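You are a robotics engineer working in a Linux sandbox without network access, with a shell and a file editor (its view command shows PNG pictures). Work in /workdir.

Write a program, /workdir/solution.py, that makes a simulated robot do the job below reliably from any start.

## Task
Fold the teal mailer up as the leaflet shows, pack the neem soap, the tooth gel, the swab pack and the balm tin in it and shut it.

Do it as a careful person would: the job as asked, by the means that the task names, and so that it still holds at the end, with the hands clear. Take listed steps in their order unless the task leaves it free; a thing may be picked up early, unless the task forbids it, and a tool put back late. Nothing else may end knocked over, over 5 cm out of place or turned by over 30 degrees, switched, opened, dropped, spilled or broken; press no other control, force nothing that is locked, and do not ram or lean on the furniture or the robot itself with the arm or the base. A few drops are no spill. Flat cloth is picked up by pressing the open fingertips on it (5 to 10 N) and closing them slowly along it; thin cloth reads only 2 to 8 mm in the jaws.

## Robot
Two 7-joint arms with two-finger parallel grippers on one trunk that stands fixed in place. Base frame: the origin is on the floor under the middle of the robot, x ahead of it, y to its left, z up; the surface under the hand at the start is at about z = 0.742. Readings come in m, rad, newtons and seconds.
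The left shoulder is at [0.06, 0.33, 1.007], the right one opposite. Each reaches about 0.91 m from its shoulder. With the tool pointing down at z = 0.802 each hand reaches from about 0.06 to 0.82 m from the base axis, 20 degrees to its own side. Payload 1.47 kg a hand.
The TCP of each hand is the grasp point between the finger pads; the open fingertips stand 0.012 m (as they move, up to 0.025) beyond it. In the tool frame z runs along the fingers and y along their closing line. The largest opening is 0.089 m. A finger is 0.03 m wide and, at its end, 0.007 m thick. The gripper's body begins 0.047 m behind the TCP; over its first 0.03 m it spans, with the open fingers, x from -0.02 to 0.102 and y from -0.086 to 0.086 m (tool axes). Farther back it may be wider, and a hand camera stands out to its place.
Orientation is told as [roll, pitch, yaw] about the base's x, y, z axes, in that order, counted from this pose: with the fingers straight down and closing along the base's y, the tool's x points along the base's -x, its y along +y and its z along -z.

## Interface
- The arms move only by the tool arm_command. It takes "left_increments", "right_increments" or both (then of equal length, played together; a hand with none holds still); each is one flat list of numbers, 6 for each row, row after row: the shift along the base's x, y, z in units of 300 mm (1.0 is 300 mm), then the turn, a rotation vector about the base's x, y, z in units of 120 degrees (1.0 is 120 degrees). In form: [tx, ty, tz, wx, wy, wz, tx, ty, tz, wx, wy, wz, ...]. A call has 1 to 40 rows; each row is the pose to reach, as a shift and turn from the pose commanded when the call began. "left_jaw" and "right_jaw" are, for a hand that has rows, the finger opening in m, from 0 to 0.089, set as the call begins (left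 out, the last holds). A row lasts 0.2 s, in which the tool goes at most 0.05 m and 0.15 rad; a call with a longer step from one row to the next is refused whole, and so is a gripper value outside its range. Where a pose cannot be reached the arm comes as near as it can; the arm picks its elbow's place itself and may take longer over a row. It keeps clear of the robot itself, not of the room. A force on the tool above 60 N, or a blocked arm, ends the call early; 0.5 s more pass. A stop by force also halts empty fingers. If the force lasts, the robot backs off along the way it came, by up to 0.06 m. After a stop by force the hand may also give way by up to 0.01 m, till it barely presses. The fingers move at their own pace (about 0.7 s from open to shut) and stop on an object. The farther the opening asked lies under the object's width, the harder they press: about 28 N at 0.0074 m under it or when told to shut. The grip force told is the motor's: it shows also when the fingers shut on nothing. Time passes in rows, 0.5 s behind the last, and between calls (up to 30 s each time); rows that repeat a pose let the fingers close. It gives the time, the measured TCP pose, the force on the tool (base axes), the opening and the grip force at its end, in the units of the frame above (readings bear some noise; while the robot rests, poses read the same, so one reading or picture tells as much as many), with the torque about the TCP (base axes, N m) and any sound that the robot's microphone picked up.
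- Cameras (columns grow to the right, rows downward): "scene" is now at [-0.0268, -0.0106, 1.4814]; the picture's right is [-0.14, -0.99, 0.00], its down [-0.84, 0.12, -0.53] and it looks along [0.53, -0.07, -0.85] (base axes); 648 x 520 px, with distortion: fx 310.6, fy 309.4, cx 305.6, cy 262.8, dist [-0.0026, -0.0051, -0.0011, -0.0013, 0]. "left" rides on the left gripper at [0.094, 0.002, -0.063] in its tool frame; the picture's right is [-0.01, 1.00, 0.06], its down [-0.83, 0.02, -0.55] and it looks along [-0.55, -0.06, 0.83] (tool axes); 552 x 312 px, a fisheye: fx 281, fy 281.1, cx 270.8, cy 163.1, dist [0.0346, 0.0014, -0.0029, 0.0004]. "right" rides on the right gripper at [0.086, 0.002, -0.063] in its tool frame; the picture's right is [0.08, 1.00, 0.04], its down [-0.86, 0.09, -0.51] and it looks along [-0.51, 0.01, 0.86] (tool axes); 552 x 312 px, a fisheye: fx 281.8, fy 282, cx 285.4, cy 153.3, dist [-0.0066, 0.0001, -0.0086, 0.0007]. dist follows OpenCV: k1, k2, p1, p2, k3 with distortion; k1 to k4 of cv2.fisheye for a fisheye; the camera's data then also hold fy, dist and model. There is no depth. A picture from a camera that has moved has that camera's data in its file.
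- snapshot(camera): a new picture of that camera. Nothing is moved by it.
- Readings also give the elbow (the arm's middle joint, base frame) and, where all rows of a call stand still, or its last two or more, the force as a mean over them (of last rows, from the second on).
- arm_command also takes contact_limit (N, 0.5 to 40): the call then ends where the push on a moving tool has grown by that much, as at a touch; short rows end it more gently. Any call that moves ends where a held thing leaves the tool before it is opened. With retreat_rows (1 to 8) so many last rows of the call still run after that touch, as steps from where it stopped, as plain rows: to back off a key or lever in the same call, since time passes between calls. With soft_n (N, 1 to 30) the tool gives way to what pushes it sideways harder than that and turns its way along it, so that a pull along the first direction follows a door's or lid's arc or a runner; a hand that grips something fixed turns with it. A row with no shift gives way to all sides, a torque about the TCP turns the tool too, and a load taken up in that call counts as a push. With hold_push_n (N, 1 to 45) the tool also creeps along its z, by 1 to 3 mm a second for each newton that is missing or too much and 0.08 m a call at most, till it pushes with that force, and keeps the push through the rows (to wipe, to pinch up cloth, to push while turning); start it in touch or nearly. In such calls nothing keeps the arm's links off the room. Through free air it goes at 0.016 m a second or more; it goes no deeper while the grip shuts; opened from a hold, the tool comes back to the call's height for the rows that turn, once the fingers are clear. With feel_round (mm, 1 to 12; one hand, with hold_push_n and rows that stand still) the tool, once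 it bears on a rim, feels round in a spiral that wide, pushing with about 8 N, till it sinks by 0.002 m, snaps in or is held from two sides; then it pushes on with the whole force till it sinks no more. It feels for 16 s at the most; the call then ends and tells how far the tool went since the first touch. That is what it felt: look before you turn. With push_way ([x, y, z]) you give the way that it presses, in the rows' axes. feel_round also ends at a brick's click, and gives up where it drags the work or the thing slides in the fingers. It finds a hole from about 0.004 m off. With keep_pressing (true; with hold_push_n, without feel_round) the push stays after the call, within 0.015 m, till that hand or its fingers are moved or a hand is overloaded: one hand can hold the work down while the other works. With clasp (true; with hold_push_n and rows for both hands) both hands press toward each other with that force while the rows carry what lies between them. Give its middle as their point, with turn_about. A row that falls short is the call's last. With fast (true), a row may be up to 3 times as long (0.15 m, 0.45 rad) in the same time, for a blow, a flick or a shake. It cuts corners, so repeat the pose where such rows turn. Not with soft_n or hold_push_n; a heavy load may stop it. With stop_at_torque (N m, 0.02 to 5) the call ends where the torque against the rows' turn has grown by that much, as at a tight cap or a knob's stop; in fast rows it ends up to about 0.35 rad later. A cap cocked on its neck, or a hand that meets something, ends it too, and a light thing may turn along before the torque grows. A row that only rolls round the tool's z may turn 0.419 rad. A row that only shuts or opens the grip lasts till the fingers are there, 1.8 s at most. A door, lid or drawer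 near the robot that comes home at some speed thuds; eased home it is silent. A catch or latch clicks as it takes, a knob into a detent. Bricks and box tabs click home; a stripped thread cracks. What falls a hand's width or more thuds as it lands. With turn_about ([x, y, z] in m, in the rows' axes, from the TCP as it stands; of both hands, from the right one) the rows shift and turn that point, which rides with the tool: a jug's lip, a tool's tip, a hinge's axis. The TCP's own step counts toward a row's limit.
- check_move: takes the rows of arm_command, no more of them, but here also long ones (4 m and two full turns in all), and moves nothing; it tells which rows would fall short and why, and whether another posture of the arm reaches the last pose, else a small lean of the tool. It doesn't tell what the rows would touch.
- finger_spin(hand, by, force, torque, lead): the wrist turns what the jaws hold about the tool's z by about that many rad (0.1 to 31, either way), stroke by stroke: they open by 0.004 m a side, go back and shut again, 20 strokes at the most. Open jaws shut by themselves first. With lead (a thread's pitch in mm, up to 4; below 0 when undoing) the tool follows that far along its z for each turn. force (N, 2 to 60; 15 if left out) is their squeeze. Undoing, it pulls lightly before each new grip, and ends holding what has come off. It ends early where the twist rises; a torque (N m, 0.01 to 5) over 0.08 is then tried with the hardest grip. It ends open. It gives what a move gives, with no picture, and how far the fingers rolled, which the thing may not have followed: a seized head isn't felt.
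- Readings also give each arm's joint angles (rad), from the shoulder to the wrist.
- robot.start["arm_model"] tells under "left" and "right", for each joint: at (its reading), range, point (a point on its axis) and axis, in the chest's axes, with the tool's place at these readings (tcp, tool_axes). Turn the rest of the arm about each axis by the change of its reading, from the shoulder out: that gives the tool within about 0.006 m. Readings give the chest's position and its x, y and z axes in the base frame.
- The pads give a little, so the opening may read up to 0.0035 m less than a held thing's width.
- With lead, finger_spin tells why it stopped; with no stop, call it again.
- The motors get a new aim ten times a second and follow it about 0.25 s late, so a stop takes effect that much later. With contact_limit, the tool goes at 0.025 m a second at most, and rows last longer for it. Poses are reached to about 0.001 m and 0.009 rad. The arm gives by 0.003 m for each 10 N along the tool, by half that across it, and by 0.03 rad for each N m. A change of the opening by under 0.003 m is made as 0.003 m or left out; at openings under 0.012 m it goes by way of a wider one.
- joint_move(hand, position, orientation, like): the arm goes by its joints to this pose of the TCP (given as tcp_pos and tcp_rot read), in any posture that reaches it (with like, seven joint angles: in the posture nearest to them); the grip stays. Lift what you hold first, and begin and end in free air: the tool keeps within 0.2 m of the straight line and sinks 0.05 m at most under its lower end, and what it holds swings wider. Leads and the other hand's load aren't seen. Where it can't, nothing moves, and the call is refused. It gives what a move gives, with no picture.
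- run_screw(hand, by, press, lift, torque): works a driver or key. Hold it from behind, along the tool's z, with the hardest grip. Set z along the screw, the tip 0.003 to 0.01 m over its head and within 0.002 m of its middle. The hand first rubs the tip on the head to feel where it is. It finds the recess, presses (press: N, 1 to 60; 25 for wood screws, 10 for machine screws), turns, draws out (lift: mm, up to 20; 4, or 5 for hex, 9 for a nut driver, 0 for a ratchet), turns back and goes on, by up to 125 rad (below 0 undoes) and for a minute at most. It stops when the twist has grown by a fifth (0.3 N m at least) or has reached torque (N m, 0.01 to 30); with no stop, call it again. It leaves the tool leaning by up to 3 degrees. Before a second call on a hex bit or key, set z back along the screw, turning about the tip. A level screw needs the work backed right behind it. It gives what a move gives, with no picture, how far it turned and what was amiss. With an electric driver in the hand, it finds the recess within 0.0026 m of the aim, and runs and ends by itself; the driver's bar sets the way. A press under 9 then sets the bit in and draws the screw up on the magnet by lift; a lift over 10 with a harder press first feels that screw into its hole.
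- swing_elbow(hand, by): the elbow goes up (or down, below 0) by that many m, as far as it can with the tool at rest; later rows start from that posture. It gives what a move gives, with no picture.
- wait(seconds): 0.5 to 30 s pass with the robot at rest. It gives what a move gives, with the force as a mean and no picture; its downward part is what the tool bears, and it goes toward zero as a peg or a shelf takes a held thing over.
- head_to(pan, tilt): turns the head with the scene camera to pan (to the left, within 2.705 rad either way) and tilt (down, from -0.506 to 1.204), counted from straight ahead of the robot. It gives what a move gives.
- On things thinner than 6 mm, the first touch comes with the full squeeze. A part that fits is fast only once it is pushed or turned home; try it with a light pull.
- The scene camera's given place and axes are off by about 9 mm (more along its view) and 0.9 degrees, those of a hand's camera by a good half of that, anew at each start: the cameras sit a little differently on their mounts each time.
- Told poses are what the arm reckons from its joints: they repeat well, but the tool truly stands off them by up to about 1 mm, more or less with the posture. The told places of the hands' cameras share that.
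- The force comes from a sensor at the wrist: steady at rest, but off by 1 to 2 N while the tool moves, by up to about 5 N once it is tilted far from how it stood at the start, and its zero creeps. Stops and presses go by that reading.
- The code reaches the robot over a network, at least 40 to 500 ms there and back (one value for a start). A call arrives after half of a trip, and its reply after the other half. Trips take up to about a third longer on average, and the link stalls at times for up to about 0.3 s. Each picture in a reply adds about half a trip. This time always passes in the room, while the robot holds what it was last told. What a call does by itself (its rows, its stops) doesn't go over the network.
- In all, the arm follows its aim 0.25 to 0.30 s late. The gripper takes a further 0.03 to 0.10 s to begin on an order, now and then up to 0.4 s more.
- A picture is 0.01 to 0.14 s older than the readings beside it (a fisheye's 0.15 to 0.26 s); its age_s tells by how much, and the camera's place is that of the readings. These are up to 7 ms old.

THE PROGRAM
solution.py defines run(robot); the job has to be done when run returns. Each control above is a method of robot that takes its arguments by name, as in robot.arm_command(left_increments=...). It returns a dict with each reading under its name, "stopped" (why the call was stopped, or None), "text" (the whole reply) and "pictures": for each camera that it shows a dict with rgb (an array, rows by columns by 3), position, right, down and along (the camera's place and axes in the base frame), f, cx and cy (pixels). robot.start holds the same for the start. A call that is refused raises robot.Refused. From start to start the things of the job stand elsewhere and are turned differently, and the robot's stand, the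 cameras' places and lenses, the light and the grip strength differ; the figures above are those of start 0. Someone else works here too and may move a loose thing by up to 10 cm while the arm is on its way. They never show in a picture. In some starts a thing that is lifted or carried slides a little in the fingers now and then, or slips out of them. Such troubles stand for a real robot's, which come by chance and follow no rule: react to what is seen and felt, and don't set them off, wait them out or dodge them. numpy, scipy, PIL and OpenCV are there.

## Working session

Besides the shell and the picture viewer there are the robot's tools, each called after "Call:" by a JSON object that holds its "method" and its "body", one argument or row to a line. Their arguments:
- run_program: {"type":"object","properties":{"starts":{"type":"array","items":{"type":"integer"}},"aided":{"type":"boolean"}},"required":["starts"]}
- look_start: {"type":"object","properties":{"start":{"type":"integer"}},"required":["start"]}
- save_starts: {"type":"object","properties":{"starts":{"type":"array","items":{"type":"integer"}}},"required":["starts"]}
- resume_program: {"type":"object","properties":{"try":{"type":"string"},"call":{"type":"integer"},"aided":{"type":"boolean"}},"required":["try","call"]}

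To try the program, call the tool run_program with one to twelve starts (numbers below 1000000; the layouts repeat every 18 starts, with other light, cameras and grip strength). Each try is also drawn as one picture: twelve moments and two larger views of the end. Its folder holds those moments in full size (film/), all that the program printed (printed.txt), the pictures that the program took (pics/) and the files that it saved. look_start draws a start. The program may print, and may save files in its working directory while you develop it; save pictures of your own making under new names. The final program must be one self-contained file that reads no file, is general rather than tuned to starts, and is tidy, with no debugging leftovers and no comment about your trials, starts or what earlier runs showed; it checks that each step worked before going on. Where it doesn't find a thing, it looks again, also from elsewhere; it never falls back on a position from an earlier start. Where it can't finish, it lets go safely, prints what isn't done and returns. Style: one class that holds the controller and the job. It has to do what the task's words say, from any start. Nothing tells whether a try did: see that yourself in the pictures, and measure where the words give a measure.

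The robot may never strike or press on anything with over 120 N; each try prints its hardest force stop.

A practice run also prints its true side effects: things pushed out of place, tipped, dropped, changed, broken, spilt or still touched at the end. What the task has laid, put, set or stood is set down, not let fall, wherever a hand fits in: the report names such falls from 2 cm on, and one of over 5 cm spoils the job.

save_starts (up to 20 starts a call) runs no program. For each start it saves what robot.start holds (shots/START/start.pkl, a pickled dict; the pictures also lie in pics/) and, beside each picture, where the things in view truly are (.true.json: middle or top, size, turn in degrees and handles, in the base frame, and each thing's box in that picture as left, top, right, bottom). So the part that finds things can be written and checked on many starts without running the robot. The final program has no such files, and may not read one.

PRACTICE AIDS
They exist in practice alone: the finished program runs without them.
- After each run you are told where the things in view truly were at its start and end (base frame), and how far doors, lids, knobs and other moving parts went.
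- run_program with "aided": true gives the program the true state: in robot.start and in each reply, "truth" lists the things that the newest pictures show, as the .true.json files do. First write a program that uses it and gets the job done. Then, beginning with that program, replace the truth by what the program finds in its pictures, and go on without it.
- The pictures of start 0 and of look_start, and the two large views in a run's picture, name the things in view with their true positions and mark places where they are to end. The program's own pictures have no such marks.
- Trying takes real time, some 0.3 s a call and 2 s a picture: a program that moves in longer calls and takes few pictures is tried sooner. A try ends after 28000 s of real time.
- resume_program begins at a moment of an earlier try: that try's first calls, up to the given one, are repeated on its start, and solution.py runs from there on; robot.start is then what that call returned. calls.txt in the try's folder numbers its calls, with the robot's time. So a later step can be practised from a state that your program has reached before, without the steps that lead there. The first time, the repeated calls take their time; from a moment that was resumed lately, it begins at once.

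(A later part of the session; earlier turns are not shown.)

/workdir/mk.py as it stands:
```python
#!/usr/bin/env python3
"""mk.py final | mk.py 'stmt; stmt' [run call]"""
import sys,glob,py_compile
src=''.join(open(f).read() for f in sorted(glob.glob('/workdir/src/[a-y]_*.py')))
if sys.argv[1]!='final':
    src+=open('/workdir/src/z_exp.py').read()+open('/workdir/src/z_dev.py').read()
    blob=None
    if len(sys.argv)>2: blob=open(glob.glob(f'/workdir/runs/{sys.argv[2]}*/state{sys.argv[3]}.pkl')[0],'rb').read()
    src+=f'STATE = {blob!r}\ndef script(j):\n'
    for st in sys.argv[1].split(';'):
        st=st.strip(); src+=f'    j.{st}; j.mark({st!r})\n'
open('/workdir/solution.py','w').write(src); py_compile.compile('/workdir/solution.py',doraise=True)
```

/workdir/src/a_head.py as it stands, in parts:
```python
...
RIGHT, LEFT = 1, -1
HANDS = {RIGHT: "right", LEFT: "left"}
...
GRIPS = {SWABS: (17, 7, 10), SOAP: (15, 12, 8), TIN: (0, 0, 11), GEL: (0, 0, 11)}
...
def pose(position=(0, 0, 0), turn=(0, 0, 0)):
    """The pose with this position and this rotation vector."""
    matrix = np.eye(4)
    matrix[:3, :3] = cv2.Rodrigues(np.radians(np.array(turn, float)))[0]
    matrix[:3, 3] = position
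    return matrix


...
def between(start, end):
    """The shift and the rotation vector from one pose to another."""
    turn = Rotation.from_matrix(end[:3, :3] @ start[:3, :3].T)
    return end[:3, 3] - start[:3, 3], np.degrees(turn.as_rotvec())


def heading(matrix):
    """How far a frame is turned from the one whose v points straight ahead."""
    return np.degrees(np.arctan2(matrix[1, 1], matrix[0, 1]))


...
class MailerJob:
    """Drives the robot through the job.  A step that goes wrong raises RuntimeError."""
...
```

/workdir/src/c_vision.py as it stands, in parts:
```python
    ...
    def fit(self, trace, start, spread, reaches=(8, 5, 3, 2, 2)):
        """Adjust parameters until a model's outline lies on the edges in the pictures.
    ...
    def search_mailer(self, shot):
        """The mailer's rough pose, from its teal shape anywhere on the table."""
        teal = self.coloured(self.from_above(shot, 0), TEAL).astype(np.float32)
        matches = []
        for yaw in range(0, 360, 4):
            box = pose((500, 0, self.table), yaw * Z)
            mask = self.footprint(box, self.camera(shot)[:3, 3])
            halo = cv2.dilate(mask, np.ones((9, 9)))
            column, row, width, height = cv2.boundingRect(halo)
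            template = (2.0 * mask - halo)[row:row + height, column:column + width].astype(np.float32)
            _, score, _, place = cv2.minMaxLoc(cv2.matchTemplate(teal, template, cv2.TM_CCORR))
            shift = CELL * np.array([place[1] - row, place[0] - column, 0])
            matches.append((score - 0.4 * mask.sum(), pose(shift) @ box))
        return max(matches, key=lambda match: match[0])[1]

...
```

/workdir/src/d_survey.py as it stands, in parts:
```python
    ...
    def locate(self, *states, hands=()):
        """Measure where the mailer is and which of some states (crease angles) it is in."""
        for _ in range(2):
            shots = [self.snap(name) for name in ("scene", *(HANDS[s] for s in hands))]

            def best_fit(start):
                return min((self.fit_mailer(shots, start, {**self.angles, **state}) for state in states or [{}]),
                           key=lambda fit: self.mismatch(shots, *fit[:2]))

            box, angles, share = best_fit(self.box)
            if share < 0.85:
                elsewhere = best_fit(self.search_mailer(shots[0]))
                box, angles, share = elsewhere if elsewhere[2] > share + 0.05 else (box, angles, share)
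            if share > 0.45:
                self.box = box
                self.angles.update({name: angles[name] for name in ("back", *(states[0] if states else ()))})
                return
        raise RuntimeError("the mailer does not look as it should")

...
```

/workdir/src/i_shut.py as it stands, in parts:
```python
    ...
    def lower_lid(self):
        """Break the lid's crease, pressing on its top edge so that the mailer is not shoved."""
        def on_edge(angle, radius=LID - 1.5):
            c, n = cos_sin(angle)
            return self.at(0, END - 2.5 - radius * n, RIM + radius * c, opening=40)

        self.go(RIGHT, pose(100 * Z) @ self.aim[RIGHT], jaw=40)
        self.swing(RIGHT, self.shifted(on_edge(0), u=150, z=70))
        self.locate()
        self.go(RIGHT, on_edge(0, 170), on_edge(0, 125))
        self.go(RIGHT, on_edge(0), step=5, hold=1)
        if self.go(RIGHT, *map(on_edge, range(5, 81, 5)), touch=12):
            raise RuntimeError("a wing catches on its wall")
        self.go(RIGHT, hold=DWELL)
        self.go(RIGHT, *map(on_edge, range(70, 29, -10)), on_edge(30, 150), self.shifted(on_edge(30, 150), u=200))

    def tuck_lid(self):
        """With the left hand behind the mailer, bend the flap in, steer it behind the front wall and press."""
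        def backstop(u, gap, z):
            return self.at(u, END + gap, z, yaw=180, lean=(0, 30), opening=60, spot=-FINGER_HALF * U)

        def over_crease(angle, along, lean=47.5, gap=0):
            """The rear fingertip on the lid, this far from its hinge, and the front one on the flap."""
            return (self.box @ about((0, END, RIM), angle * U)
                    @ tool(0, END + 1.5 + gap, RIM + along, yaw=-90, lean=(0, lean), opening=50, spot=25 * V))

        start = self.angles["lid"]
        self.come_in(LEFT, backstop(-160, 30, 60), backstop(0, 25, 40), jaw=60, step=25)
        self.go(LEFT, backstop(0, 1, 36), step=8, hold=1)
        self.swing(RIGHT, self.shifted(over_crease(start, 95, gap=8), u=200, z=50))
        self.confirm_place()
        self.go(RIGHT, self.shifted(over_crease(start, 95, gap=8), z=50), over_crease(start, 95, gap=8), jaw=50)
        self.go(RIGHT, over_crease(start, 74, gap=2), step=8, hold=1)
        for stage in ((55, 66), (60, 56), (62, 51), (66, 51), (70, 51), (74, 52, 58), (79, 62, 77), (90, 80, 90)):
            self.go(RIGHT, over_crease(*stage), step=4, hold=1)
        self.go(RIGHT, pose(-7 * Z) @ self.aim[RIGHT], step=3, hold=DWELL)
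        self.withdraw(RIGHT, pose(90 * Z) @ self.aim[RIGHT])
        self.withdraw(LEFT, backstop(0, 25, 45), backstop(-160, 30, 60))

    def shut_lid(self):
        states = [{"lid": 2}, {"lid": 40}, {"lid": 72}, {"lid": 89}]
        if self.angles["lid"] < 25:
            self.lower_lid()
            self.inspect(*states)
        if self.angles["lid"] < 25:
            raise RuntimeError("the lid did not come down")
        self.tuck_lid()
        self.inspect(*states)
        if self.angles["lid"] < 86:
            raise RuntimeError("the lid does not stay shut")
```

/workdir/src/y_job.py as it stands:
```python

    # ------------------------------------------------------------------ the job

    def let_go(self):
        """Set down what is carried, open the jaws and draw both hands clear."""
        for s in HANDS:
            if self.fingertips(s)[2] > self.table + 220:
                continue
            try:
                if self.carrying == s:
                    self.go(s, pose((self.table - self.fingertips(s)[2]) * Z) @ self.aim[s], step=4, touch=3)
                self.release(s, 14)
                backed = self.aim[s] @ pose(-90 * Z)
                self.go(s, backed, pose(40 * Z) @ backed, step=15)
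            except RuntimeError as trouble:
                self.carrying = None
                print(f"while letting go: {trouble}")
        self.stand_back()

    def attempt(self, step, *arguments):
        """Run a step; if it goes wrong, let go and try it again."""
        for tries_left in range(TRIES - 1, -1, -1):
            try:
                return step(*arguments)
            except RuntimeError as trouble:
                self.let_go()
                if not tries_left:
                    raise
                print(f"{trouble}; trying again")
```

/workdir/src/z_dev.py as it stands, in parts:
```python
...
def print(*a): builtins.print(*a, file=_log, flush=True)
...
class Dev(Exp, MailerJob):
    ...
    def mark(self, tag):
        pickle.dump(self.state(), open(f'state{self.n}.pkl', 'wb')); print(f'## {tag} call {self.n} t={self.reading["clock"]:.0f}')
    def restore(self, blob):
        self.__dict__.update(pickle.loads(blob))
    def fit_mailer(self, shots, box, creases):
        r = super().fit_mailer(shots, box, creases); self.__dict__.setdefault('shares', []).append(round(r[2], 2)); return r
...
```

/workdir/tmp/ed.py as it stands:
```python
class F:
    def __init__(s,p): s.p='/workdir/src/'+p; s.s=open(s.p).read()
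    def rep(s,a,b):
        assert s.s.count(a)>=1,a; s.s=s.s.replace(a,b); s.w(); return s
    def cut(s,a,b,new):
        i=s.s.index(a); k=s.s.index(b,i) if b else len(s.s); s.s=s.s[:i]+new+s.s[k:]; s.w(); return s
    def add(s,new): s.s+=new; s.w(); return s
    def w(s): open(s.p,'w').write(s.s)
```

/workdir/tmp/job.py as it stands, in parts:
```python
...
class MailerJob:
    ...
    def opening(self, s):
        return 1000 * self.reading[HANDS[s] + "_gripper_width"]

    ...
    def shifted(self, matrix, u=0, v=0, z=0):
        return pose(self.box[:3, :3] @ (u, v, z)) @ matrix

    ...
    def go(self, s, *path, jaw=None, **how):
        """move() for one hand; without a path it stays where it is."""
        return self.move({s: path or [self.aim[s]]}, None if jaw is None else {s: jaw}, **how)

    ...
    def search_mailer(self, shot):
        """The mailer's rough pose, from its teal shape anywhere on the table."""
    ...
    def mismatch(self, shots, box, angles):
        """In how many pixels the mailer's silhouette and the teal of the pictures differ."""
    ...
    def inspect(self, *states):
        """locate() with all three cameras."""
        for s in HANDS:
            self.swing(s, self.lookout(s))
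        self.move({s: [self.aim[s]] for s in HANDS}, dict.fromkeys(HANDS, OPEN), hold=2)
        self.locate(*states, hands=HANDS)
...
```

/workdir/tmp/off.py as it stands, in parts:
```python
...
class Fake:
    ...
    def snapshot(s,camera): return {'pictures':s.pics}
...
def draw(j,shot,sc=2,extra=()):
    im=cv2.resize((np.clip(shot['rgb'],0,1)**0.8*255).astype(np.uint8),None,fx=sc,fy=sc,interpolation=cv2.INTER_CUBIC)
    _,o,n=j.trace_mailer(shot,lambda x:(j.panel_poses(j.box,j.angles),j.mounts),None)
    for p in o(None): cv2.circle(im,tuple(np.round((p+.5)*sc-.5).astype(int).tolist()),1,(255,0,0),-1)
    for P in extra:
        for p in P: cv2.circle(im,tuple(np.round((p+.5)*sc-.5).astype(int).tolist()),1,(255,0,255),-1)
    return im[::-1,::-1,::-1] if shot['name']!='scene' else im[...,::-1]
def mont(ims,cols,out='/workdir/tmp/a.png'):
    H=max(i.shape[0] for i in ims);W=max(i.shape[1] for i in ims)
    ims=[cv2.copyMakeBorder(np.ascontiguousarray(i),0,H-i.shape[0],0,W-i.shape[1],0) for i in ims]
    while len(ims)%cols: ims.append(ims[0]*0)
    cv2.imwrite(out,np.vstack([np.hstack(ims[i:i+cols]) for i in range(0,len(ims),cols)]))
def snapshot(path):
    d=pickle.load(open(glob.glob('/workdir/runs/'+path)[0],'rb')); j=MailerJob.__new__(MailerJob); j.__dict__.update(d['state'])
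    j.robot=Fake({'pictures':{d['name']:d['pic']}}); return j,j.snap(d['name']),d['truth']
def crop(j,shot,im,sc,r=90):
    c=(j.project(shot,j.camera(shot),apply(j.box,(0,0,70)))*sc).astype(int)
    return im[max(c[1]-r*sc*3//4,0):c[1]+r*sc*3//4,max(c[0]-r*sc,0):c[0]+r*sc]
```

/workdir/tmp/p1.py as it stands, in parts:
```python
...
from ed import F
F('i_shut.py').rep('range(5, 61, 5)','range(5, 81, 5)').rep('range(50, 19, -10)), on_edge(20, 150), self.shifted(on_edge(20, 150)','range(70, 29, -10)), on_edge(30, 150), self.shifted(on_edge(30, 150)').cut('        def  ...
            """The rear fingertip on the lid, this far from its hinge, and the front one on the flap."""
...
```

```bash
cd /workdir && cat > tmp/t1.py <<'E'
from off import *
sh=[]
for p in ('057*/s500*','057*/s501*','057*/s502*'):
    j,s,T=snapshot(p); sh.append(s)
b0=j.box.copy(); a0=dict(j.angles)
ims=[]
for start in (b0,j.search_mailer(sh[0])):
  for l in (2,40,47,72,89):
    b,a,share=j.fit_mailer(sh,start,{**a0,'lid':l})
    print(l,b[:2,3],round(heading(b),1),{k:round(v) for k,v in a.items() if v%90},round(share,2),j.mismatch(sh,b,a))
    if l==47 and start is b0: keep=b,a
j.box,j.angles=keep
ims=[crop(j,sh[0],draw(j,sh[0],4),4,70)]+[draw(j,s,1) for s in sh[1:]]
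mont(ims,3)
E
cd tmp && python3 t1.py
```

```text
2 [440.46  -3.14] 0.3 {'lid': 4, 'flap': 77, ('wing', 1): 82, ('wing', -1): 91} 0.47 17432
40 [440.06  -3.24] 0.2 {'lid': 36, 'flap': 74, ('wing', 1): 91, ('wing', -1): 92} 0.67 10860
47 [440.05  -3.28] 0.3 {'lid': 48, 'flap': 77, ('wing', 1): 91, ('wing', -1): 90} 0.82 10093
72 [439.73  -3.25] 0.2 {'lid': 85, 'flap': 81, ('wing', 1): 88, ('wing', -1): 90} 0.73 12862
89 [440.05  -3.31] 0.2 {'lid': 90, 'flap': 83, ('wing', 1): 88, ('wing', -1): 90} 0.73 12871
2 [440.83  -3.05] -179.5 {'lid': -13, 'flap': 77, ('wing', 1): 84, ('wing', -1): 89} 0.61 17039
40 [425.28   0.44] -171.0 {'lid': 45, 'flap': 90, ('wing', 1): 89, ('wing', -1): 90} 0.24 18100
47 [425.91   0.3 ] -171.4 {'lid': 55, 'flap': 87, ('wing', 1): 88, ('wing', -1): 90} 0.27 17601
72 [440.87  -3.16] -179.4 {'lid': 88, 'flap': 77, ('wing', 1): 88, ('wing', -1): 90} 0.7 13045
89 [440.99  -3.13] -179.3 {'lid': 88, 'flap': 79, ('wing', 1): 88, ('wing', -1): 90} 0.72 13038
```

View /workdir/tmp/a.png

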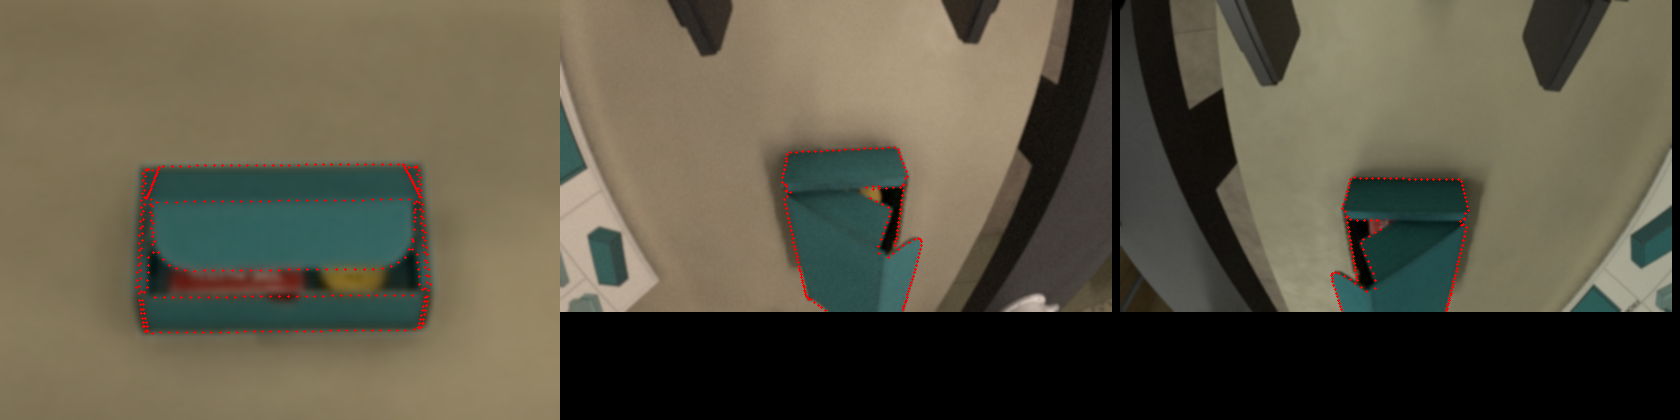

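```bash
cd /workdir && cat > tmp/e1.py <<'E'
from ed import F
F('c_vision.py').rep('''        for yaw in range(0, 360, 4):
''','''        for yaw in range(0, 360, 4) if self.angles["front"] < 40 else range(-150, -29, 4):
''')
F('d_survey.py').cut('''            def best_fit(start):''','''            if share > 0.45:''','''            def fits(start):
                return [self.fit_mailer(shots, start, {**self.angles, **state}) for state in states or [{}]]

            def best(*choice):
                return min(choice, key=lambda fit: self.mismatch(shots, *fit[:2]))

            box, angles, share = here = best(*fits(self.box))
            anywhere = self.search_mailer(shots[0])
            if max(map(np.linalg.norm, between(box, anywhere))) > 5:
                box, angles, share = best(here, *fits(anywhere))
''')
F('i_shut.py').rep('''[{"lid": 2}, {"lid": 40}, {"lid": 72}, {"lid": 89}]''','''[{"lid": angle} for angle in (2, 30, 40, 48, 56, 72, 89)]''')
E
cd tmp && python3 e1.py && cd .. && ./mk.py 'shut_lid()' 056_start14 488
```

```text
(no output)
```

Call:
{"method": "resume_program", "body": {
  "try": "056_start14",
  "call": 488,
  "aided": true
}}

```text
start 14: the program ran to its end; ended at 979 s after 38 calls; force stops 0; side effects: none; picture: runs/058_start14/film.png
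truly, at the start (base frame, m): teal mailer middle [0.453, -0.065, 0.732], turned -63.0 degrees; neem soap middle [0.355, -0.4, 0.741], turned -89.0 degrees; teal mailer inside top [0.457, -0.063, 0.734], turned -63.0 degrees; tooth gel middle [0.536, 0.314, 0.741], turned -144.0 degrees; swab pack middle [0.545, -0.289, 0.74], turned 166.0 degrees; balm tin middle [0.349, 0.164, 0.739], turned 13.0 degrees; teal mailer left back ear middle [0.468, 0.074, 0.732], turned to 0.0 degrees (shut 90.0, open 0.0); teal mailer right front ear middle [0.439, -0.204, 0.732], turned to -0.0 degrees (shut 90.0, open 0.0); teal mailer left inner wall middle [0.373, 0.094, 0.732], turned to 0.0 degrees (shut 90.0, open 0.0); teal mailer left wall top middle [0.385, 0.07, 0.732], turned to 0.0 degrees (shut 90.0, open 0.0); teal mailer left outer wall middle [0.398, 0.045, 0.732], turned to -0.0 degrees (shut 90.0, open 0.0); teal mailer left lid wing middle [0.543, 0.098, 0.732], turned to 0.0 degrees (shut 90.0, open 0.0); teal mailer right outer wall middle [0.509, -0.175, 0.732], turned to -0.0 degrees (shut 90.0, open 0.0); teal mailer right wall top middle [0.521, -0.199, 0.732], turned to 0.0 degrees (shut 90.0, open 0.0); teal mailer front wall middle [0.385, -0.099, 0.732], turned to -0.0 degrees (shut 90.0, open 0.0); teal mailer right inner wall middle [0.533, -0.224, 0.732], turned to 0.0 degrees (shut 90.0, open 0.0)
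truly, at the end (base frame, m): teal mailer right wall top middle [0.437, -0.099, 0.781], turned to 92.3 degrees (shut 90.0, open 0.0); teal mailer left wall top middle [0.436, 0.092, 0.781], turned to 92.2 degrees (shut 90.0, open 0.0); teal mailer right outer wall middle [0.437, -0.102, 0.757], turned to 89.4 degrees (shut 90.0, open 0.0); teal mailer left outer wall middle [0.436, 0.095, 0.757], turned to 89.4 degrees (shut 90.0, open 0.0); teal mailer right inner wall middle [0.437, -0.095, 0.757], turned to 86.8 degrees (shut 90.0, open 0.0); teal mailer right lid wing middle [0.437, -0.091, 0.761], turned to 89.5 degrees (shut 90.0, open 0.0); teal mailer left inner wall middle [0.436, 0.088, 0.757], turned to 87.0 degrees (shut 90.0, open 0.0); teal mailer left lid wing middle [0.436, 0.084, 0.761], turned to 88.7 degrees (shut 90.0, open 0.0); teal mailer lid middle [0.437, -0.004, 0.779], turned to 91.0 degrees (shut 90.0, open 0.0); teal mailer back wall middle [0.489, -0.003, 0.757], turned to 91.5 degrees (shut 90.0, open 0.0); teal mailer front wall middle [0.384, -0.004, 0.756], turned to 88.9 degrees (shut 90.0, open 0.0); leaflet middle [0.84, -0.071, 0.863], turned -94.0 degrees
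truly, parts that move: teal mailer left back ear turns from 90 (shut) to 0 (open) degrees: 0 at the start, 0 to 0 on the way, 0 at the end; teal mailer right front ear turns from 90 (shut) to 0 (open) degrees: -0 at the start, -0 to 89.4 on the way, 89.4 at the end; teal mailer left inner wall turns from 90 (shut) to 0 (open) degrees: 0 at the start, 0 to 87 on the way, 87 at the end; teal mailer left wall top turns from 90 (shut) to 0 (open) degrees: 0 at the start, 0 to 92.2 on the way, 92.2 at the end; teal mailer left outer wall turns from 90 (shut) to 0 (open) degrees: -0 at the start, -0 to 89.4 on the way, 89.4 at the end; teal mailer left lid wing turns from 90 (shut) to 0 (open) degrees: 0 at the start, 0 to 88.7 on the way, 88.7 at the end; teal mailer right outer wall turns from 90 (shut) to 0 (open) degrees: -0 at the start, -0 to 89.4 on the way, 89.4 at the end; teal mailer right wall top turns from 90 (shut) to 0 (open) degrees: 0 at the start, 0 to 92.4 on the way, 92.3 at the end
```

```bash
cd /workdir && ./la
```

```text
runs/058_start14
489 lower_lid R[228,-0,220]F[-1,-1,1]w40g0 neem[-41,29,13]y0t0 toot[-32,-23,13]y1t0 swab[45,33,12]y0t0 balm[50,-13,11]y-4t0 Lfe=89 Liw=87 Low=89 Lwg=88 Lwt=92 Riw=87 Row=89 Rwg=90 Rwt=92 TUCK=81
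490 lower_lid R[149,50,220]F[1,0,0]w40g0 
  locate 491 [440.9  -2] 0.4 88/87 err [0.9 0] 0.4 [90] 
492 lower_lid R[-0,50,175]F[0,-1,0]w40g0 BW=90
493 lower_lid R[-0,50,153]F[0,-1,5]w40g1 FW=90 TUCK=91
494 lower_lid R[-0,-48,68]F[0,0,2]w40g0 LID=80 Rfe=89 TUCK=77
495 lower_lid R[-0,-48,68]F[1,0,1]w40g1 
496 lower_lid R[200,-25,180]F[1,0,0]w40g0 
497 inspect R[230,-0,119]F[-1,-2,0]w40g0 
498 inspect L[-240,0,125]w88g0 
499 inspect L[-240,0,125]w88g0 R[240,0,125]F[-1,-1,1]w88g0 
  locate 502 [440.3  -3] 0.4 47/66/70/86/86/71/74/18/18/12/10/13/8/7 err [ 0.3 -0] 0.4 [90, 48] LID=47
503 tuck_lid L[-229,6,131]F[-1,0,0]w88g0 
504 tuck_lid L[0,90,32]w60g0 
505 tuck_lid L[0,66,28]F[-1,0,0]w60g0 
506 tuck_lid R[200,-37,180]F[1,-1,0]w88g0 
  locate 507 [440.5  -2] 0.5 84/83 err [0.5 0] 0.5 [90] 
508 tuck_lid R[-0,-36,120]F[1,-1,0]w50g0 
509 tuck_lid R[0,-25,102]F[1,-1,0]w50g0 
510 tuck_lid R[0,-25,86]F[1,-1,1]w50g0 LID=54 TUCK=90
511 tuck_lid R[0,-20,74]F[1,-2,1]w50g1 LID=60 TUCK=106
512 tuck_lid R[0,-16,70]F[1,-3,2]w50g2 LID=63 TUCK=115
513 tuck_lid R[0,-17,64]F[1,-2,1]w50g1 LID=68
514 tuck_lid R[0,-18,59]F[0,-2,1]w50g1 LID=72
515 tuck_lid R[0,-20,61]F[1,-1,3]w51g3 LID=70 TUCK=110
516 tuck_lid R[0,-32,61]F[2,1,1]w50g1 M[1,-4,1]y-0t0 LID=77 TUCK=100
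517 tuck_lid R[-0,-50,53]F[2,3,3]w50g2 LID=87 TUCK=92
518 tuck_lid R[-0,-50,48]F[2,0,7]w50g2 LID=91 TUCK=88
519 tuck_lid R[229,0,121]F[1,-1,0]w50g0 
520 tuck_lid L[-230,1,122]w60g0 
521 inspect R[230,0,120]F[-1,-1,0]w50g0 
522 inspect L[-233,-0,121]w60g0 
523 inspect L[-240,0,125]w88g0 R[240,-0,125]F[-1,-1,0]w89g0 
  locate 526 [437.1  -3] 0.3 55/63/63/65/73/88/90/55/63/67/74/73/86/89  [90, 89] 
## shut_lid() call 526 t=978
## end call 526 t=978
```

View /workdir/runs/058_start14/film.png

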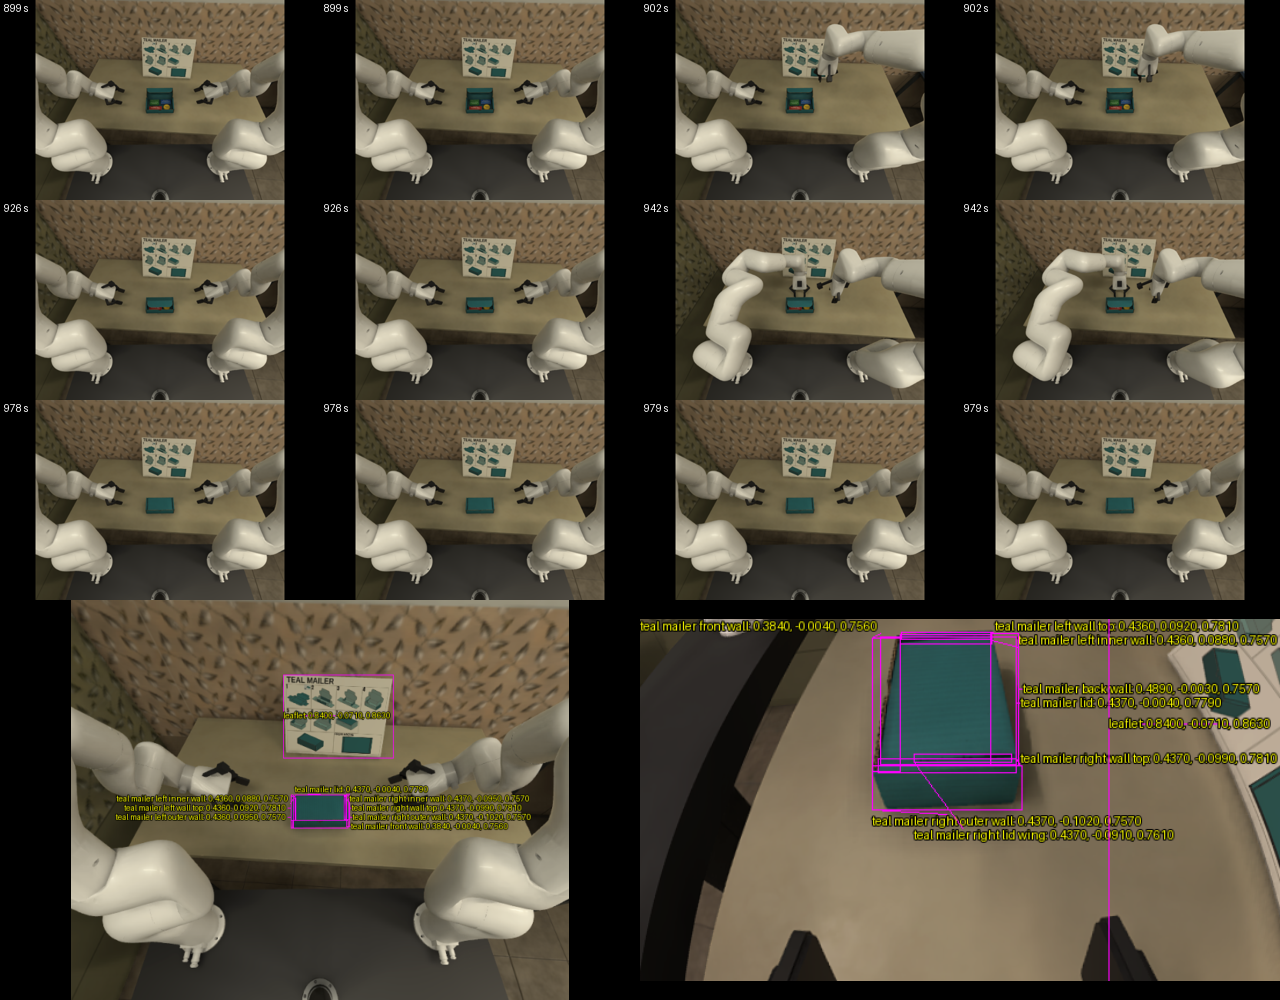

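```bash
cd /workdir && cat > tmp/e1.py <<'E'
from ed import F
f=F('i_shut.py')
f.cut('''        self.go(RIGHT, self.shifted(over_crease(start, 95, gap=8), z=50)''','''        self.go(RIGHT, pose(-7 * Z)''','''        self.go(RIGHT, self.shifted(over_crease(start, 95, gap=8), z=50), jaw=50)
        if start < 66:
            self.go(RIGHT, over_crease(start, 95, gap=8))
            self.go(RIGHT, over_crease(start, 74, gap=2), step=8, hold=1)
            self.go(RIGHT, *(over_crease(max(angle, start), along) for angle, along in ((55, 66), (60, 56), (62, 51), (70, 51))),
                    step=3, hold=1)
            if self.opening(RIGHT) > 54:
                raise RuntimeError("the tuck flap catches on the front wall")
            self.go(RIGHT, over_crease(74, 52, 58), over_crease(79, 62, 77), step=4)
        else:
            self.go(RIGHT, over_crease(start - 20, 80, 90), step=20)
        self.go(RIGHT, over_crease(90, 80, 90), step=4, hold=1)
''')
f.cut('''    def shut_lid(self):''','','''    def shut_lid(self):
        states = [{"lid": angle} for angle in (2, 30, 40, 48, 56, 72, 89)]
        self.inspect(*states)
        if self.angles["lid"] < 38:
            self.lower_lid()
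            self.inspect(*states)
        if self.angles["lid"] < 38:
            raise RuntimeError("the lid did not come down")
        self.tuck_lid()
        self.inspect(*states)
        if self.angles["lid"] < 86:
            raise RuntimeError("the lid does not stay shut")
''')
f.rep('''        self.go(RIGHT, on_edge(0, 170), on_edge(0, 125))
        self.go(RIGHT, on_edge(0), step=5, hold=1)
        if self.go(RIGHT, *map(on_edge, range(5, 81, 5)), touch=12):''','''        self.go(RIGHT, on_edge(0, 170), on_edge(start, 125))
        self.go(RIGHT, on_edge(start), step=5, hold=1)
        if self.go(RIGHT, *map(on_edge, range(start + 5, 81, 5)), touch=12):''')
f.rep('''        self.go(RIGHT, pose(100 * Z) @ self.aim[RIGHT], jaw=40)
''','''        start = 5 * int(max(self.angles["lid"], 0) / 5)
        self.go(RIGHT, pose(100 * Z) @ self.aim[RIGHT], jaw=40)
''')
F('y_job.py').add('''
    def plan(self):
        """The steps of the job: what each achieves, its method and its arguments."""
        return [("finding the mailer", self.survey),
                ("folding the front wall", self.fold_front),
                ("lifting the lid", self.lift_lid),
                ("folding the back wall", self.fold_back),
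                *((f"folding the {HANDS[s]} ears", self.fold_ears, s) for s in (RIGHT, LEFT)),
                *((f"locking the {HANDS[s]} wall", self.fold_side, s) for s in (LEFT, RIGHT)),
                *((f"packing the {name}", self.pack, name) for name in GRIPS),
                ("folding the tuck flap", self.fold_flap),
                *((f"folding the {HANDS[s]} wing", self.fold_wing, s) for s in (RIGHT, LEFT)),
                ("shutting the lid", self.shut_lid),
                ("taking the hands away", self.stand_back)]

    def run(self):
        steps = self.plan()
        try:
            while steps:
                self.attempt(*steps[0][1:])
                del steps[0]
            print("The mailer is folded, packed and shut.")
        except RuntimeError as trouble:
            print(f"Stopped: {trouble}.  Not done: {', '.join(step[0] for step in steps)}.")


def run(robot):
    MailerJob(robot).run()
''')
F('z_dev.py').rep('''    def restore(self, blob):''','''    def attempt(self, step, *a):
        try: return super().attempt(step, *a)
        finally: self.mark(step.__name__ + ''.join(f' {x}' for x in a))
    def let_go(self):
        print('LETGO', sys.exc_info()[1], [f'{f.name}:{f.lineno}' for f in traceback.extract_tb(sys.exc_info()[2])][1:])
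        super().let_go()
    first = 0; last = None
    def plan(self): return super().plan()[self.first:self.last]
    def part(self, first=0, last=None):
        self.first, self.last = first, last; self.run()
    def restore(self, blob):''')
E
cd tmp && python3 e1.py && cd .. && ./mk.py 'part()'; du -sh runs; df -h . | tail -1
```

```text
773M	runs
/dev/vda        252G  2.3G   79G   3% /
```

Call:
{"method": "run_program", "body": {
  "starts": [1,3,5,8],
  "aided": true
}}

```text
start 1: the program ran to its end; ended at 646 s after 311 calls; force stops 0; side effects: none; picture: runs/059_start1/film.png
truly, at the start (base frame, m): teal mailer middle [0.515, -0.083, 0.744], turned -96.0 degrees; neem soap middle [0.551, 0.312, 0.753], turned 13.0 degrees; teal mailer inside top [0.519, -0.083, 0.746], turned -96.0 degrees; tooth gel middle [0.624, -0.301, 0.754], turned -57.0 degrees; swab pack middle [0.529, -0.41, 0.752], turned -88.0 degrees; balm tin middle [0.682, 0.104, 0.752], turned -160.0 degrees; teal mailer right inner wall middle [0.495, -0.26, 0.744], turned to 0.0 degrees (shut 90.0, open 0.0); teal mailer right wall top middle [0.498, -0.233, 0.744], turned to 0.0 degrees (shut 90.0, open 0.0); teal mailer right front ear middle [0.427, -0.191, 0.744], turned to -0.0 degrees (shut 90.0, open 0.0); teal mailer right outer wall middle [0.501, -0.205, 0.744], turned to 0.0 degrees (shut 90.0, open 0.0); teal mailer right back ear middle [0.577, -0.208, 0.744], turned to 0.0 degrees (shut 90.0, open 0.0); teal mailer left front ear middle [0.452, 0.042, 0.744], turned to -0.0 degrees (shut 90.0, open 0.0); teal mailer front wall middle [0.438, -0.074, 0.744], turned to 0.0 degrees (shut 90.0, open 0.0); teal mailer left wall top middle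 [0.531, 0.067, 0.744], turned to 0.0 degrees (shut 90.0, open 0.0); teal mailer left outer wall middle [0.528, 0.039, 0.744], turned to 0.0 degrees (shut 90.0, open 0.0); teal mailer left inner wall middle [0.534, 0.094, 0.744], turned to 0.0 degrees (shut 90.0, open 0.0)
truly, at the end (base frame, m): teal mailer middle [0.47, -0.002, 0.744], turned -91.0 degrees; neem soap middle [0.551, 0.312, 0.753], turned 13.0 degrees; teal mailer inside top [0.474, -0.002, 0.746], turned -91.0 degrees; tooth gel middle [0.654, -0.409, 0.754], turned -57.0 degrees; swab pack middle [0.529, -0.41, 0.752], turned -88.0 degrees; balm tin middle [0.676, 0.317, 0.752], turned -160.0 degrees; teal mailer right inner wall middle [0.467, -0.18, 0.744], turned to -0.0 degrees (shut 90.0, open 0.0); teal mailer left inner wall middle [0.473, 0.176, 0.745], turned to 0.2 degrees (shut 90.0, open 0.0); teal mailer right wall top middle [0.468, -0.153, 0.744], turned to -0.0 degrees (shut 90.0, open 0.0); teal mailer right lid wing middle [0.528, -0.108, 0.845], turned to 0.2 degrees (shut 90.0, open 0.0); teal mailer left wall top middle [0.473, 0.149, 0.744], turned to -0.2 degrees (shut 90.0, open 0.0); teal mailer left lid wing middle [0.532, 0.101, 0.845], turned to 0.2 degrees (shut 90.0, open 0.0); teal mailer right front ear middle [0.437, -0.097, 0.77], turned to 89.7 degrees (shut 90.0, open 0.0); teal mailer left front ear middle [0.44, 0.092, 0.77], turned to 92.3 degrees (shut 90.0, open 0.0); teal mailer right outer wall middle [0.468, -0.125, 0.744], turned to 0.1 degrees (shut 90.0, open 0.0); teal mailer left outer wall middle [0.472, 0.121, 0.744], turned to 0.1 degrees (shut 90.0, open 0.0)
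truly, parts that move: teal mailer right inner wall turns from 90 (shut) to 0 (open) degrees: 0 at the start, 0 to 0 on the way, -0 at the end; teal mailer right wall top turns from 90 (shut) to 0 (open) degrees: 0 at the start, 0 to 0 on the way, -0 at the end; teal mailer right front ear turns from 90 (shut) to 0 (open) degrees: -0 at the start, -24.2 to 155 on the way, 89.7 at the end; teal mailer right outer wall turns from 90 (shut) to 0 (open) degrees: 0 at the start, 0 to 0.6 on the way, 0.1 at the end; teal mailer right back ear turns from 90 (shut) to 0 (open) degrees: 0 at the start, -71.7 to 157.5 on the way, 91.2 at the end; teal mailer left front ear turns from 90 (shut) to 0 (open) degrees: -0 at the start, -24.2 to 154.6 on the way, 92.3 at the end; teal mailer front wall turns from 90 (shut) to 0 (open) degrees: 0 at the start, 0 to 144.8 on the way, 84.3 at the end; teal mailer left wall top turns from 90 (shut) to 0 (open) degrees: 0 at the start, -0.2 to 4 on the way, -0.2 at the end

start 3: the program ran to its end; ended at 1253 s after 601 calls; force stops 0; side effects: pc swabs broken; picture: runs/059_start3/film.png
truly, at the start (base frame, m): teal mailer middle [0.452, 0.055, 0.734], turned -78.0 degrees; neem soap middle [0.404, -0.347, 0.742], turned 142.0 degrees; teal mailer inside top [0.456, 0.056, 0.736], turned -78.0 degrees; tooth gel middle [0.389, -0.229, 0.743], turned 40.0 degrees; swab pack middle [0.589, 0.31, 0.742], turned -95.0 degrees; balm tin middle [0.431, 0.344, 0.742], turned 116.0 degrees; teal mailer left inner wall middle [0.414, 0.229, 0.734], turned to 0.0 degrees (shut 90.0, open 0.0); teal mailer left wall top middle [0.419, 0.202, 0.734], turned to 0.0 degrees (shut 90.0, open 0.0); teal mailer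 left back ear middle [0.501, 0.186, 0.734], turned to 0.0 degrees (shut 90.0, open 0.0); teal mailer left outer wall middle [0.425, 0.175, 0.734], turned to 0.0 degrees (shut 90.0, open 0.0); teal mailer left lid wing middle [0.579, 0.19, 0.734], turned to 0.0 degrees (shut 90.0, open 0.0); teal mailer left front ear middle [0.353, 0.154, 0.734], turned to -0.0 degrees (shut 90.0, open 0.0); teal mailer right inner wall middle [0.49, -0.119, 0.734], turned to 0.0 degrees (shut 90.0, open 0.0); teal mailer right wall top middle [0.484, -0.092, 0.734], turned to 0.0 degrees (shut 90.0, open 0.0); teal mailer right front ear middle [0.403, -0.076, 0.734], turned to -0.0 degrees (shut 90.0, open 0.0); teal mailer right outer wall middle [0.478, -0.065, 0.734], turned to -0.0 degrees (shut 90.0, open 0.0)
truly, at the end (base frame, m): teal mailer middle [0.426, -0.002, 0.734], turned -90.0 degrees; neem soap middle [0.455, 0.038, 0.745], turned -91.0 degrees; teal mailer inside top [0.43, -0.002, 0.736], turned -90.0 degrees; tooth gel middle [0.405, 0.034, 0.746], turned 90.0 degrees; balm tin middle [0.412, -0.054, 0.745], turned 8.0 degrees; teal mailer right lid wing middle [0.426, -0.089, 0.802], turned to 90.3 degrees (shut 90.0, open 0.0); teal mailer right wall top middle [0.426, -0.097, 0.783], turned to 92.4 degrees (shut 90.0, open 0.0); teal mailer left lid wing middle [0.427, 0.085, 0.802], turned to 88.7 degrees (shut 90.0, open 0.0); teal mailer left wall top middle [0.427, 0.093, 0.783], turned to 92.4 degrees (shut 90.0, open 0.0); teal mailer right outer wall middle [0.426, -0.101, 0.759], turned to 89.4 degrees (shut 90.0, open 0.0); teal mailer left outer wall middle [0.427, 0.096, 0.759], turned to 89.4 degrees (shut 90.0, open 0.0); teal mailer right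 inner wall middle [0.426, -0.094, 0.759], turned to 86.8 degrees (shut 90.0, open 0.0); teal mailer left inner wall middle [0.427, 0.089, 0.759], turned to 86.8 degrees (shut 90.0, open 0.0); teal mailer tuck flap middle [0.383, -0.002, 0.833], turned to 80.4 degrees (shut 90.0, open 0.0); teal mailer lid middle [0.438, -0.002, 0.815], turned to 50.8 degrees (shut 90.0, open 0.0)
truly, parts that move: teal mailer left inner wall turns from 90 (shut) to 0 (open) degrees: 0 at the start, 0 to 108.6 on the way, 86.8 at the end; teal mailer left wall top turns from 90 (shut) to 0 (open) degrees: 0 at the start, -0.2 to 98.1 on the way, 92.4 at the end; teal mailer left back ear turns from 90 (shut) to 0 (open) degrees: 0 at the start, -76.4 to 160.5 on the way, 89.4 at the end; teal mailer left outer wall turns from 90 (shut) to 0 (open) degrees: 0 at the start, -0.1 to 90.6 on the way, 89.4 at the end; teal mailer left lid wing turns from 90 (shut) to 0 (open) degrees: 0 at the start, -0.1 to 152.2 on the way, 88.7 at the end; teal mailer left front ear turns from 90 (shut) to 0 (open) degrees: -0 at the start, -24.6 to 151.3 on the way, 89.4 at the end; teal mailer right inner wall turns from 90 (shut) to 0 (open) degrees: 0 at the start, 0 to 108.1 on the way, 86.8 at the end; teal mailer right wall top turns from 90 (shut) to 0 (open) degrees: 0 at the start, 0 to 98.4 on the way, 92.4 at the end

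start 5: the program ran to its end; ended at 1299 s after 594 calls; force stops 0; side effects: none; picture: runs/059_start5/film.png
truly, at the start (base frame, m): teal mailer middle [0.532, 0.162, 0.747], turned 99.0 degrees; neem soap middle [0.429, 0.418, 0.755], turned -14.0 degrees; teal mailer inside top [0.528, 0.161, 0.748], turned 99.0 degrees; tooth gel middle [0.574, -0.222, 0.754], turned 90.0 degrees; swab pack middle [0.556, 0.424, 0.755], turned 175.0 degrees; balm tin middle [0.459, -0.089, 0.754], turned 12.0 degrees; teal mailer left back ear middle [0.476, 0.034, 0.747], turned to 0.0 degrees (shut 90.0, open 0.0); teal mailer left lid wing middle [0.397, 0.034, 0.747], turned to 0.0 degrees (shut 90.0, open 0.0); teal mailer left inner wall middle [0.561, -0.014, 0.747], turned to 0.0 degrees (shut 90.0, open 0.0); teal mailer left wall top middle [0.556, 0.013, 0.747], turned to 0.0 degrees (shut 90.0, open 0.0); teal mailer left outer wall middle [0.552, 0.041, 0.747], turned to -0.0 degrees (shut 90.0, open 0.0); teal mailer right lid wing middle [0.364, 0.24, 0.747], turned to 0.0 degrees (shut 90.0, open 0.0); teal mailer right back ear middle [0.438, 0.266, 0.747], turned to 0.0 degrees (shut 90.0, open 0.0); teal mailer back wall middle [0.456, 0.15, 0.747], turned to -0.0 degrees (shut 90.0, open 0.0); teal mailer lid middle [0.382, 0.137, 0.747], turned to -0.0 degrees (shut 90.0, open 0.0); teal mailer left front ear middle [0.626, 0.058, 0.747], turned to -0.0 degrees (shut 90.0, open 0.0)
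truly, at the end (base frame, m): teal mailer inside top [0.466, -0.001, 0.748], turned -91.0 degrees; teal mailer right wall top middle [0.461, -0.096, 0.796], turned to 92.3 degrees (shut 90.0, open 0.0); teal mailer left wall top middle [0.464, 0.094, 0.796], turned to 93.3 degrees (shut 90.0, open 0.0); teal mailer right front ear middle [0.431, -0.096, 0.77], turned to 89.4 degrees (shut 90.0, open 0.0); teal mailer right outer wall middle [0.461, -0.1, 0.771], turned to 89.4 degrees (shut 90.0, open 0.0); teal mailer left outer wall middle [0.464, 0.098, 0.771], turned to 89.4 degrees (shut 90.0, open 0.0); teal mailer right inner wall middle [0.461, -0.092, 0.771], turned to 86.9 degrees (shut 90.0, open 0.0); teal mailer right lid wing middle [0.461, -0.088, 0.776], turned to 89.4 degrees (shut 90.0, open 0.0); teal mailer left inner wall middle [0.464, 0.09, 0.771], turned to 85.9 degrees (shut 90.0, open 0.0); teal mailer left lid wing middle [0.463, 0.085, 0.776], turned to 92.5 degrees (shut 90.0, open 0.0)
truly, parts that move: teal mailer left back ear turns from 90 (shut) to 0 (open) degrees: 0 at the start, -61 to 158.3 on the way, 89.4 at the end; teal mailer left lid wing turns from 90 (shut) to 0 (open) degrees: 0 at the start, 0 to 155.4 on the way, 92.5 at the end; teal mailer left inner wall turns from 90 (shut) to 0 (open) degrees: 0 at the start, 0 to 108.4 on the way, 85.9 at the end; teal mailer left wall top turns from 90 (shut) to 0 (open) degrees: 0 at the start, -0.2 to 98.3 on the way, 93.3 at the end; teal mailer left outer wall turns from 90 (shut) to 0 (open) degrees: -0 at the start, -0 to 90.6 on the way, 89.4 at the end; teal mailer right lid wing turns from 90 (shut) to 0 (open) degrees: 0 at the start, -12.7 to 152.6 on the way,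 89.4 at the end; teal mailer right back ear turns from 90 (shut) to 0 (open) degrees: 0 at the start, -61 to 156.8 on the way, 89.4 at the end; teal mailer back wall turns from 90 (shut) to 0 (open) degrees: -0 at the start, -0 to 156.8 on the way, 91.6 at the end

start 8: the program ran to its end; ended at 1289 s after 637 calls; force stops 0; side effects: none; picture: runs/059_start8/film.png
truly, at the start (base frame, m): teal mailer middle [0.424, -0.01, 0.748], turned -100.0 degrees; neem soap middle [0.438, 0.278, 0.756], turned 152.0 degrees; teal mailer inside top [0.428, -0.011, 0.749], turned -100.0 degrees; tooth gel middle [0.451, -0.266, 0.756], turned -178.0 degrees; swab pack middle [0.518, 0.429, 0.755], turned 98.0 degrees; balm tin middle [0.615, -0.248, 0.755], turned -75.0 degrees; teal mailer right inner wall middle [0.393, -0.186, 0.748], turned to 0.0 degrees (shut 90.0, open 0.0); teal mailer right wall top middle [0.398, -0.159, 0.748], turned to 0.0 degrees (shut 90.0, open 0.0); teal mailer right outer wall middle [0.403, -0.131, 0.748], turned to 0.0 degrees (shut 90.0, open 0.0); teal mailer right back ear middle [0.478, -0.139, 0.748], turned to 0.0 degrees (shut 90.0, open 0.0); teal mailer right front ear middle [0.329, -0.113, 0.748], turned to -0.0 degrees (shut 90.0, open 0.0); teal mailer right lid wing middle [0.557, -0.139, 0.748], turned to 0.0 degrees (shut 90.0, open 0.0); teal mailer left inner wall middle [0.454, 0.166, 0.748], turned to 0.0 degrees (shut 90.0, open 0.0); teal mailer left wall top middle [0.449, 0.139, 0.748], turned to 0.0 degrees (shut 90.0, open 0.0); teal mailer left outer wall middle [0.445, 0.111, 0.748], turned to 0.0 degrees (shut 90.0, open 0.0); teal mailer left front ear middle [0.369, 0.119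, 0.748], turned to -0.0 degrees (shut 90.0, open 0.0)
truly, at the end (base frame, m): balm tin middle [0.439, -0.055, 0.758], turned 29.0 degrees; teal mailer right wall top middle [0.456, -0.099, 0.797], turned to 93.1 degrees (shut 90.0, open 0.0); teal mailer left wall top middle [0.456, 0.092, 0.797], turned to 93.3 degrees (shut 90.0, open 0.0); teal mailer right front ear middle [0.426, -0.099, 0.771], turned to 89.4 degrees (shut 90.0, open 0.0); teal mailer right outer wall middle [0.456, -0.102, 0.772], turned to 89.4 degrees (shut 90.0, open 0.0); teal mailer right lid wing middle [0.453, -0.091, 0.786], turned to 88.8 degrees (shut 90.0, open 0.0); teal mailer left outer wall middle [0.456, 0.095, 0.772], turned to 89.4 degrees (shut 90.0, open 0.0); teal mailer right inner wall middle [0.456, -0.095, 0.772], turned to 86.1 degrees (shut 90.0, open 0.0); teal mailer left lid wing middle [0.453, 0.083, 0.786], turned to 91.0 degrees (shut 90.0, open 0.0); teal mailer left inner wall middle [0.456, 0.088, 0.772], turned to 85.8 degrees (shut 90.0, open 0.0)
truly, parts that move: teal mailer right inner wall turns from 90 (shut) to 0 (open) degrees: 0 at the start, 0 to 108.4 on the way, 86.1 at the end; teal mailer right wall top turns from 90 (shut) to 0 (open) degrees: 0 at the start, 0 to 98.5 on the way, 93.1 at the end; teal mailer right outer wall turns from 90 (shut) to 0 (open) degrees: 0 at the start, 0 to 90.6 on the way, 89.4 at the end; teal mailer right back ear turns from 90 (shut) to 0 (open) degrees: 0 at the start, -64 to 159.4 on the way, 89.4 at the end; teal mailer right front ear turns from 90 (shut) to 0 (open) degrees: -0 at the start, -27 to 153.3 on the way, 89.4 at the end; teal mailer right lid wing turns from 90 (shut) to 0 (open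) degrees: 0 at the start, -16.1 to 151.5 on the way, 88.8 at the end; teal mailer left inner wall turns from 90 (shut) to 0 (open) degrees: 0 at the start, 0 to 107.9 on the way, 85.8 at the end; teal mailer left wall top turns from 90 (shut) to 0 (open) degrees: 0 at the start, -0.2 to 98.4 on the way, 93.3 at the end
```

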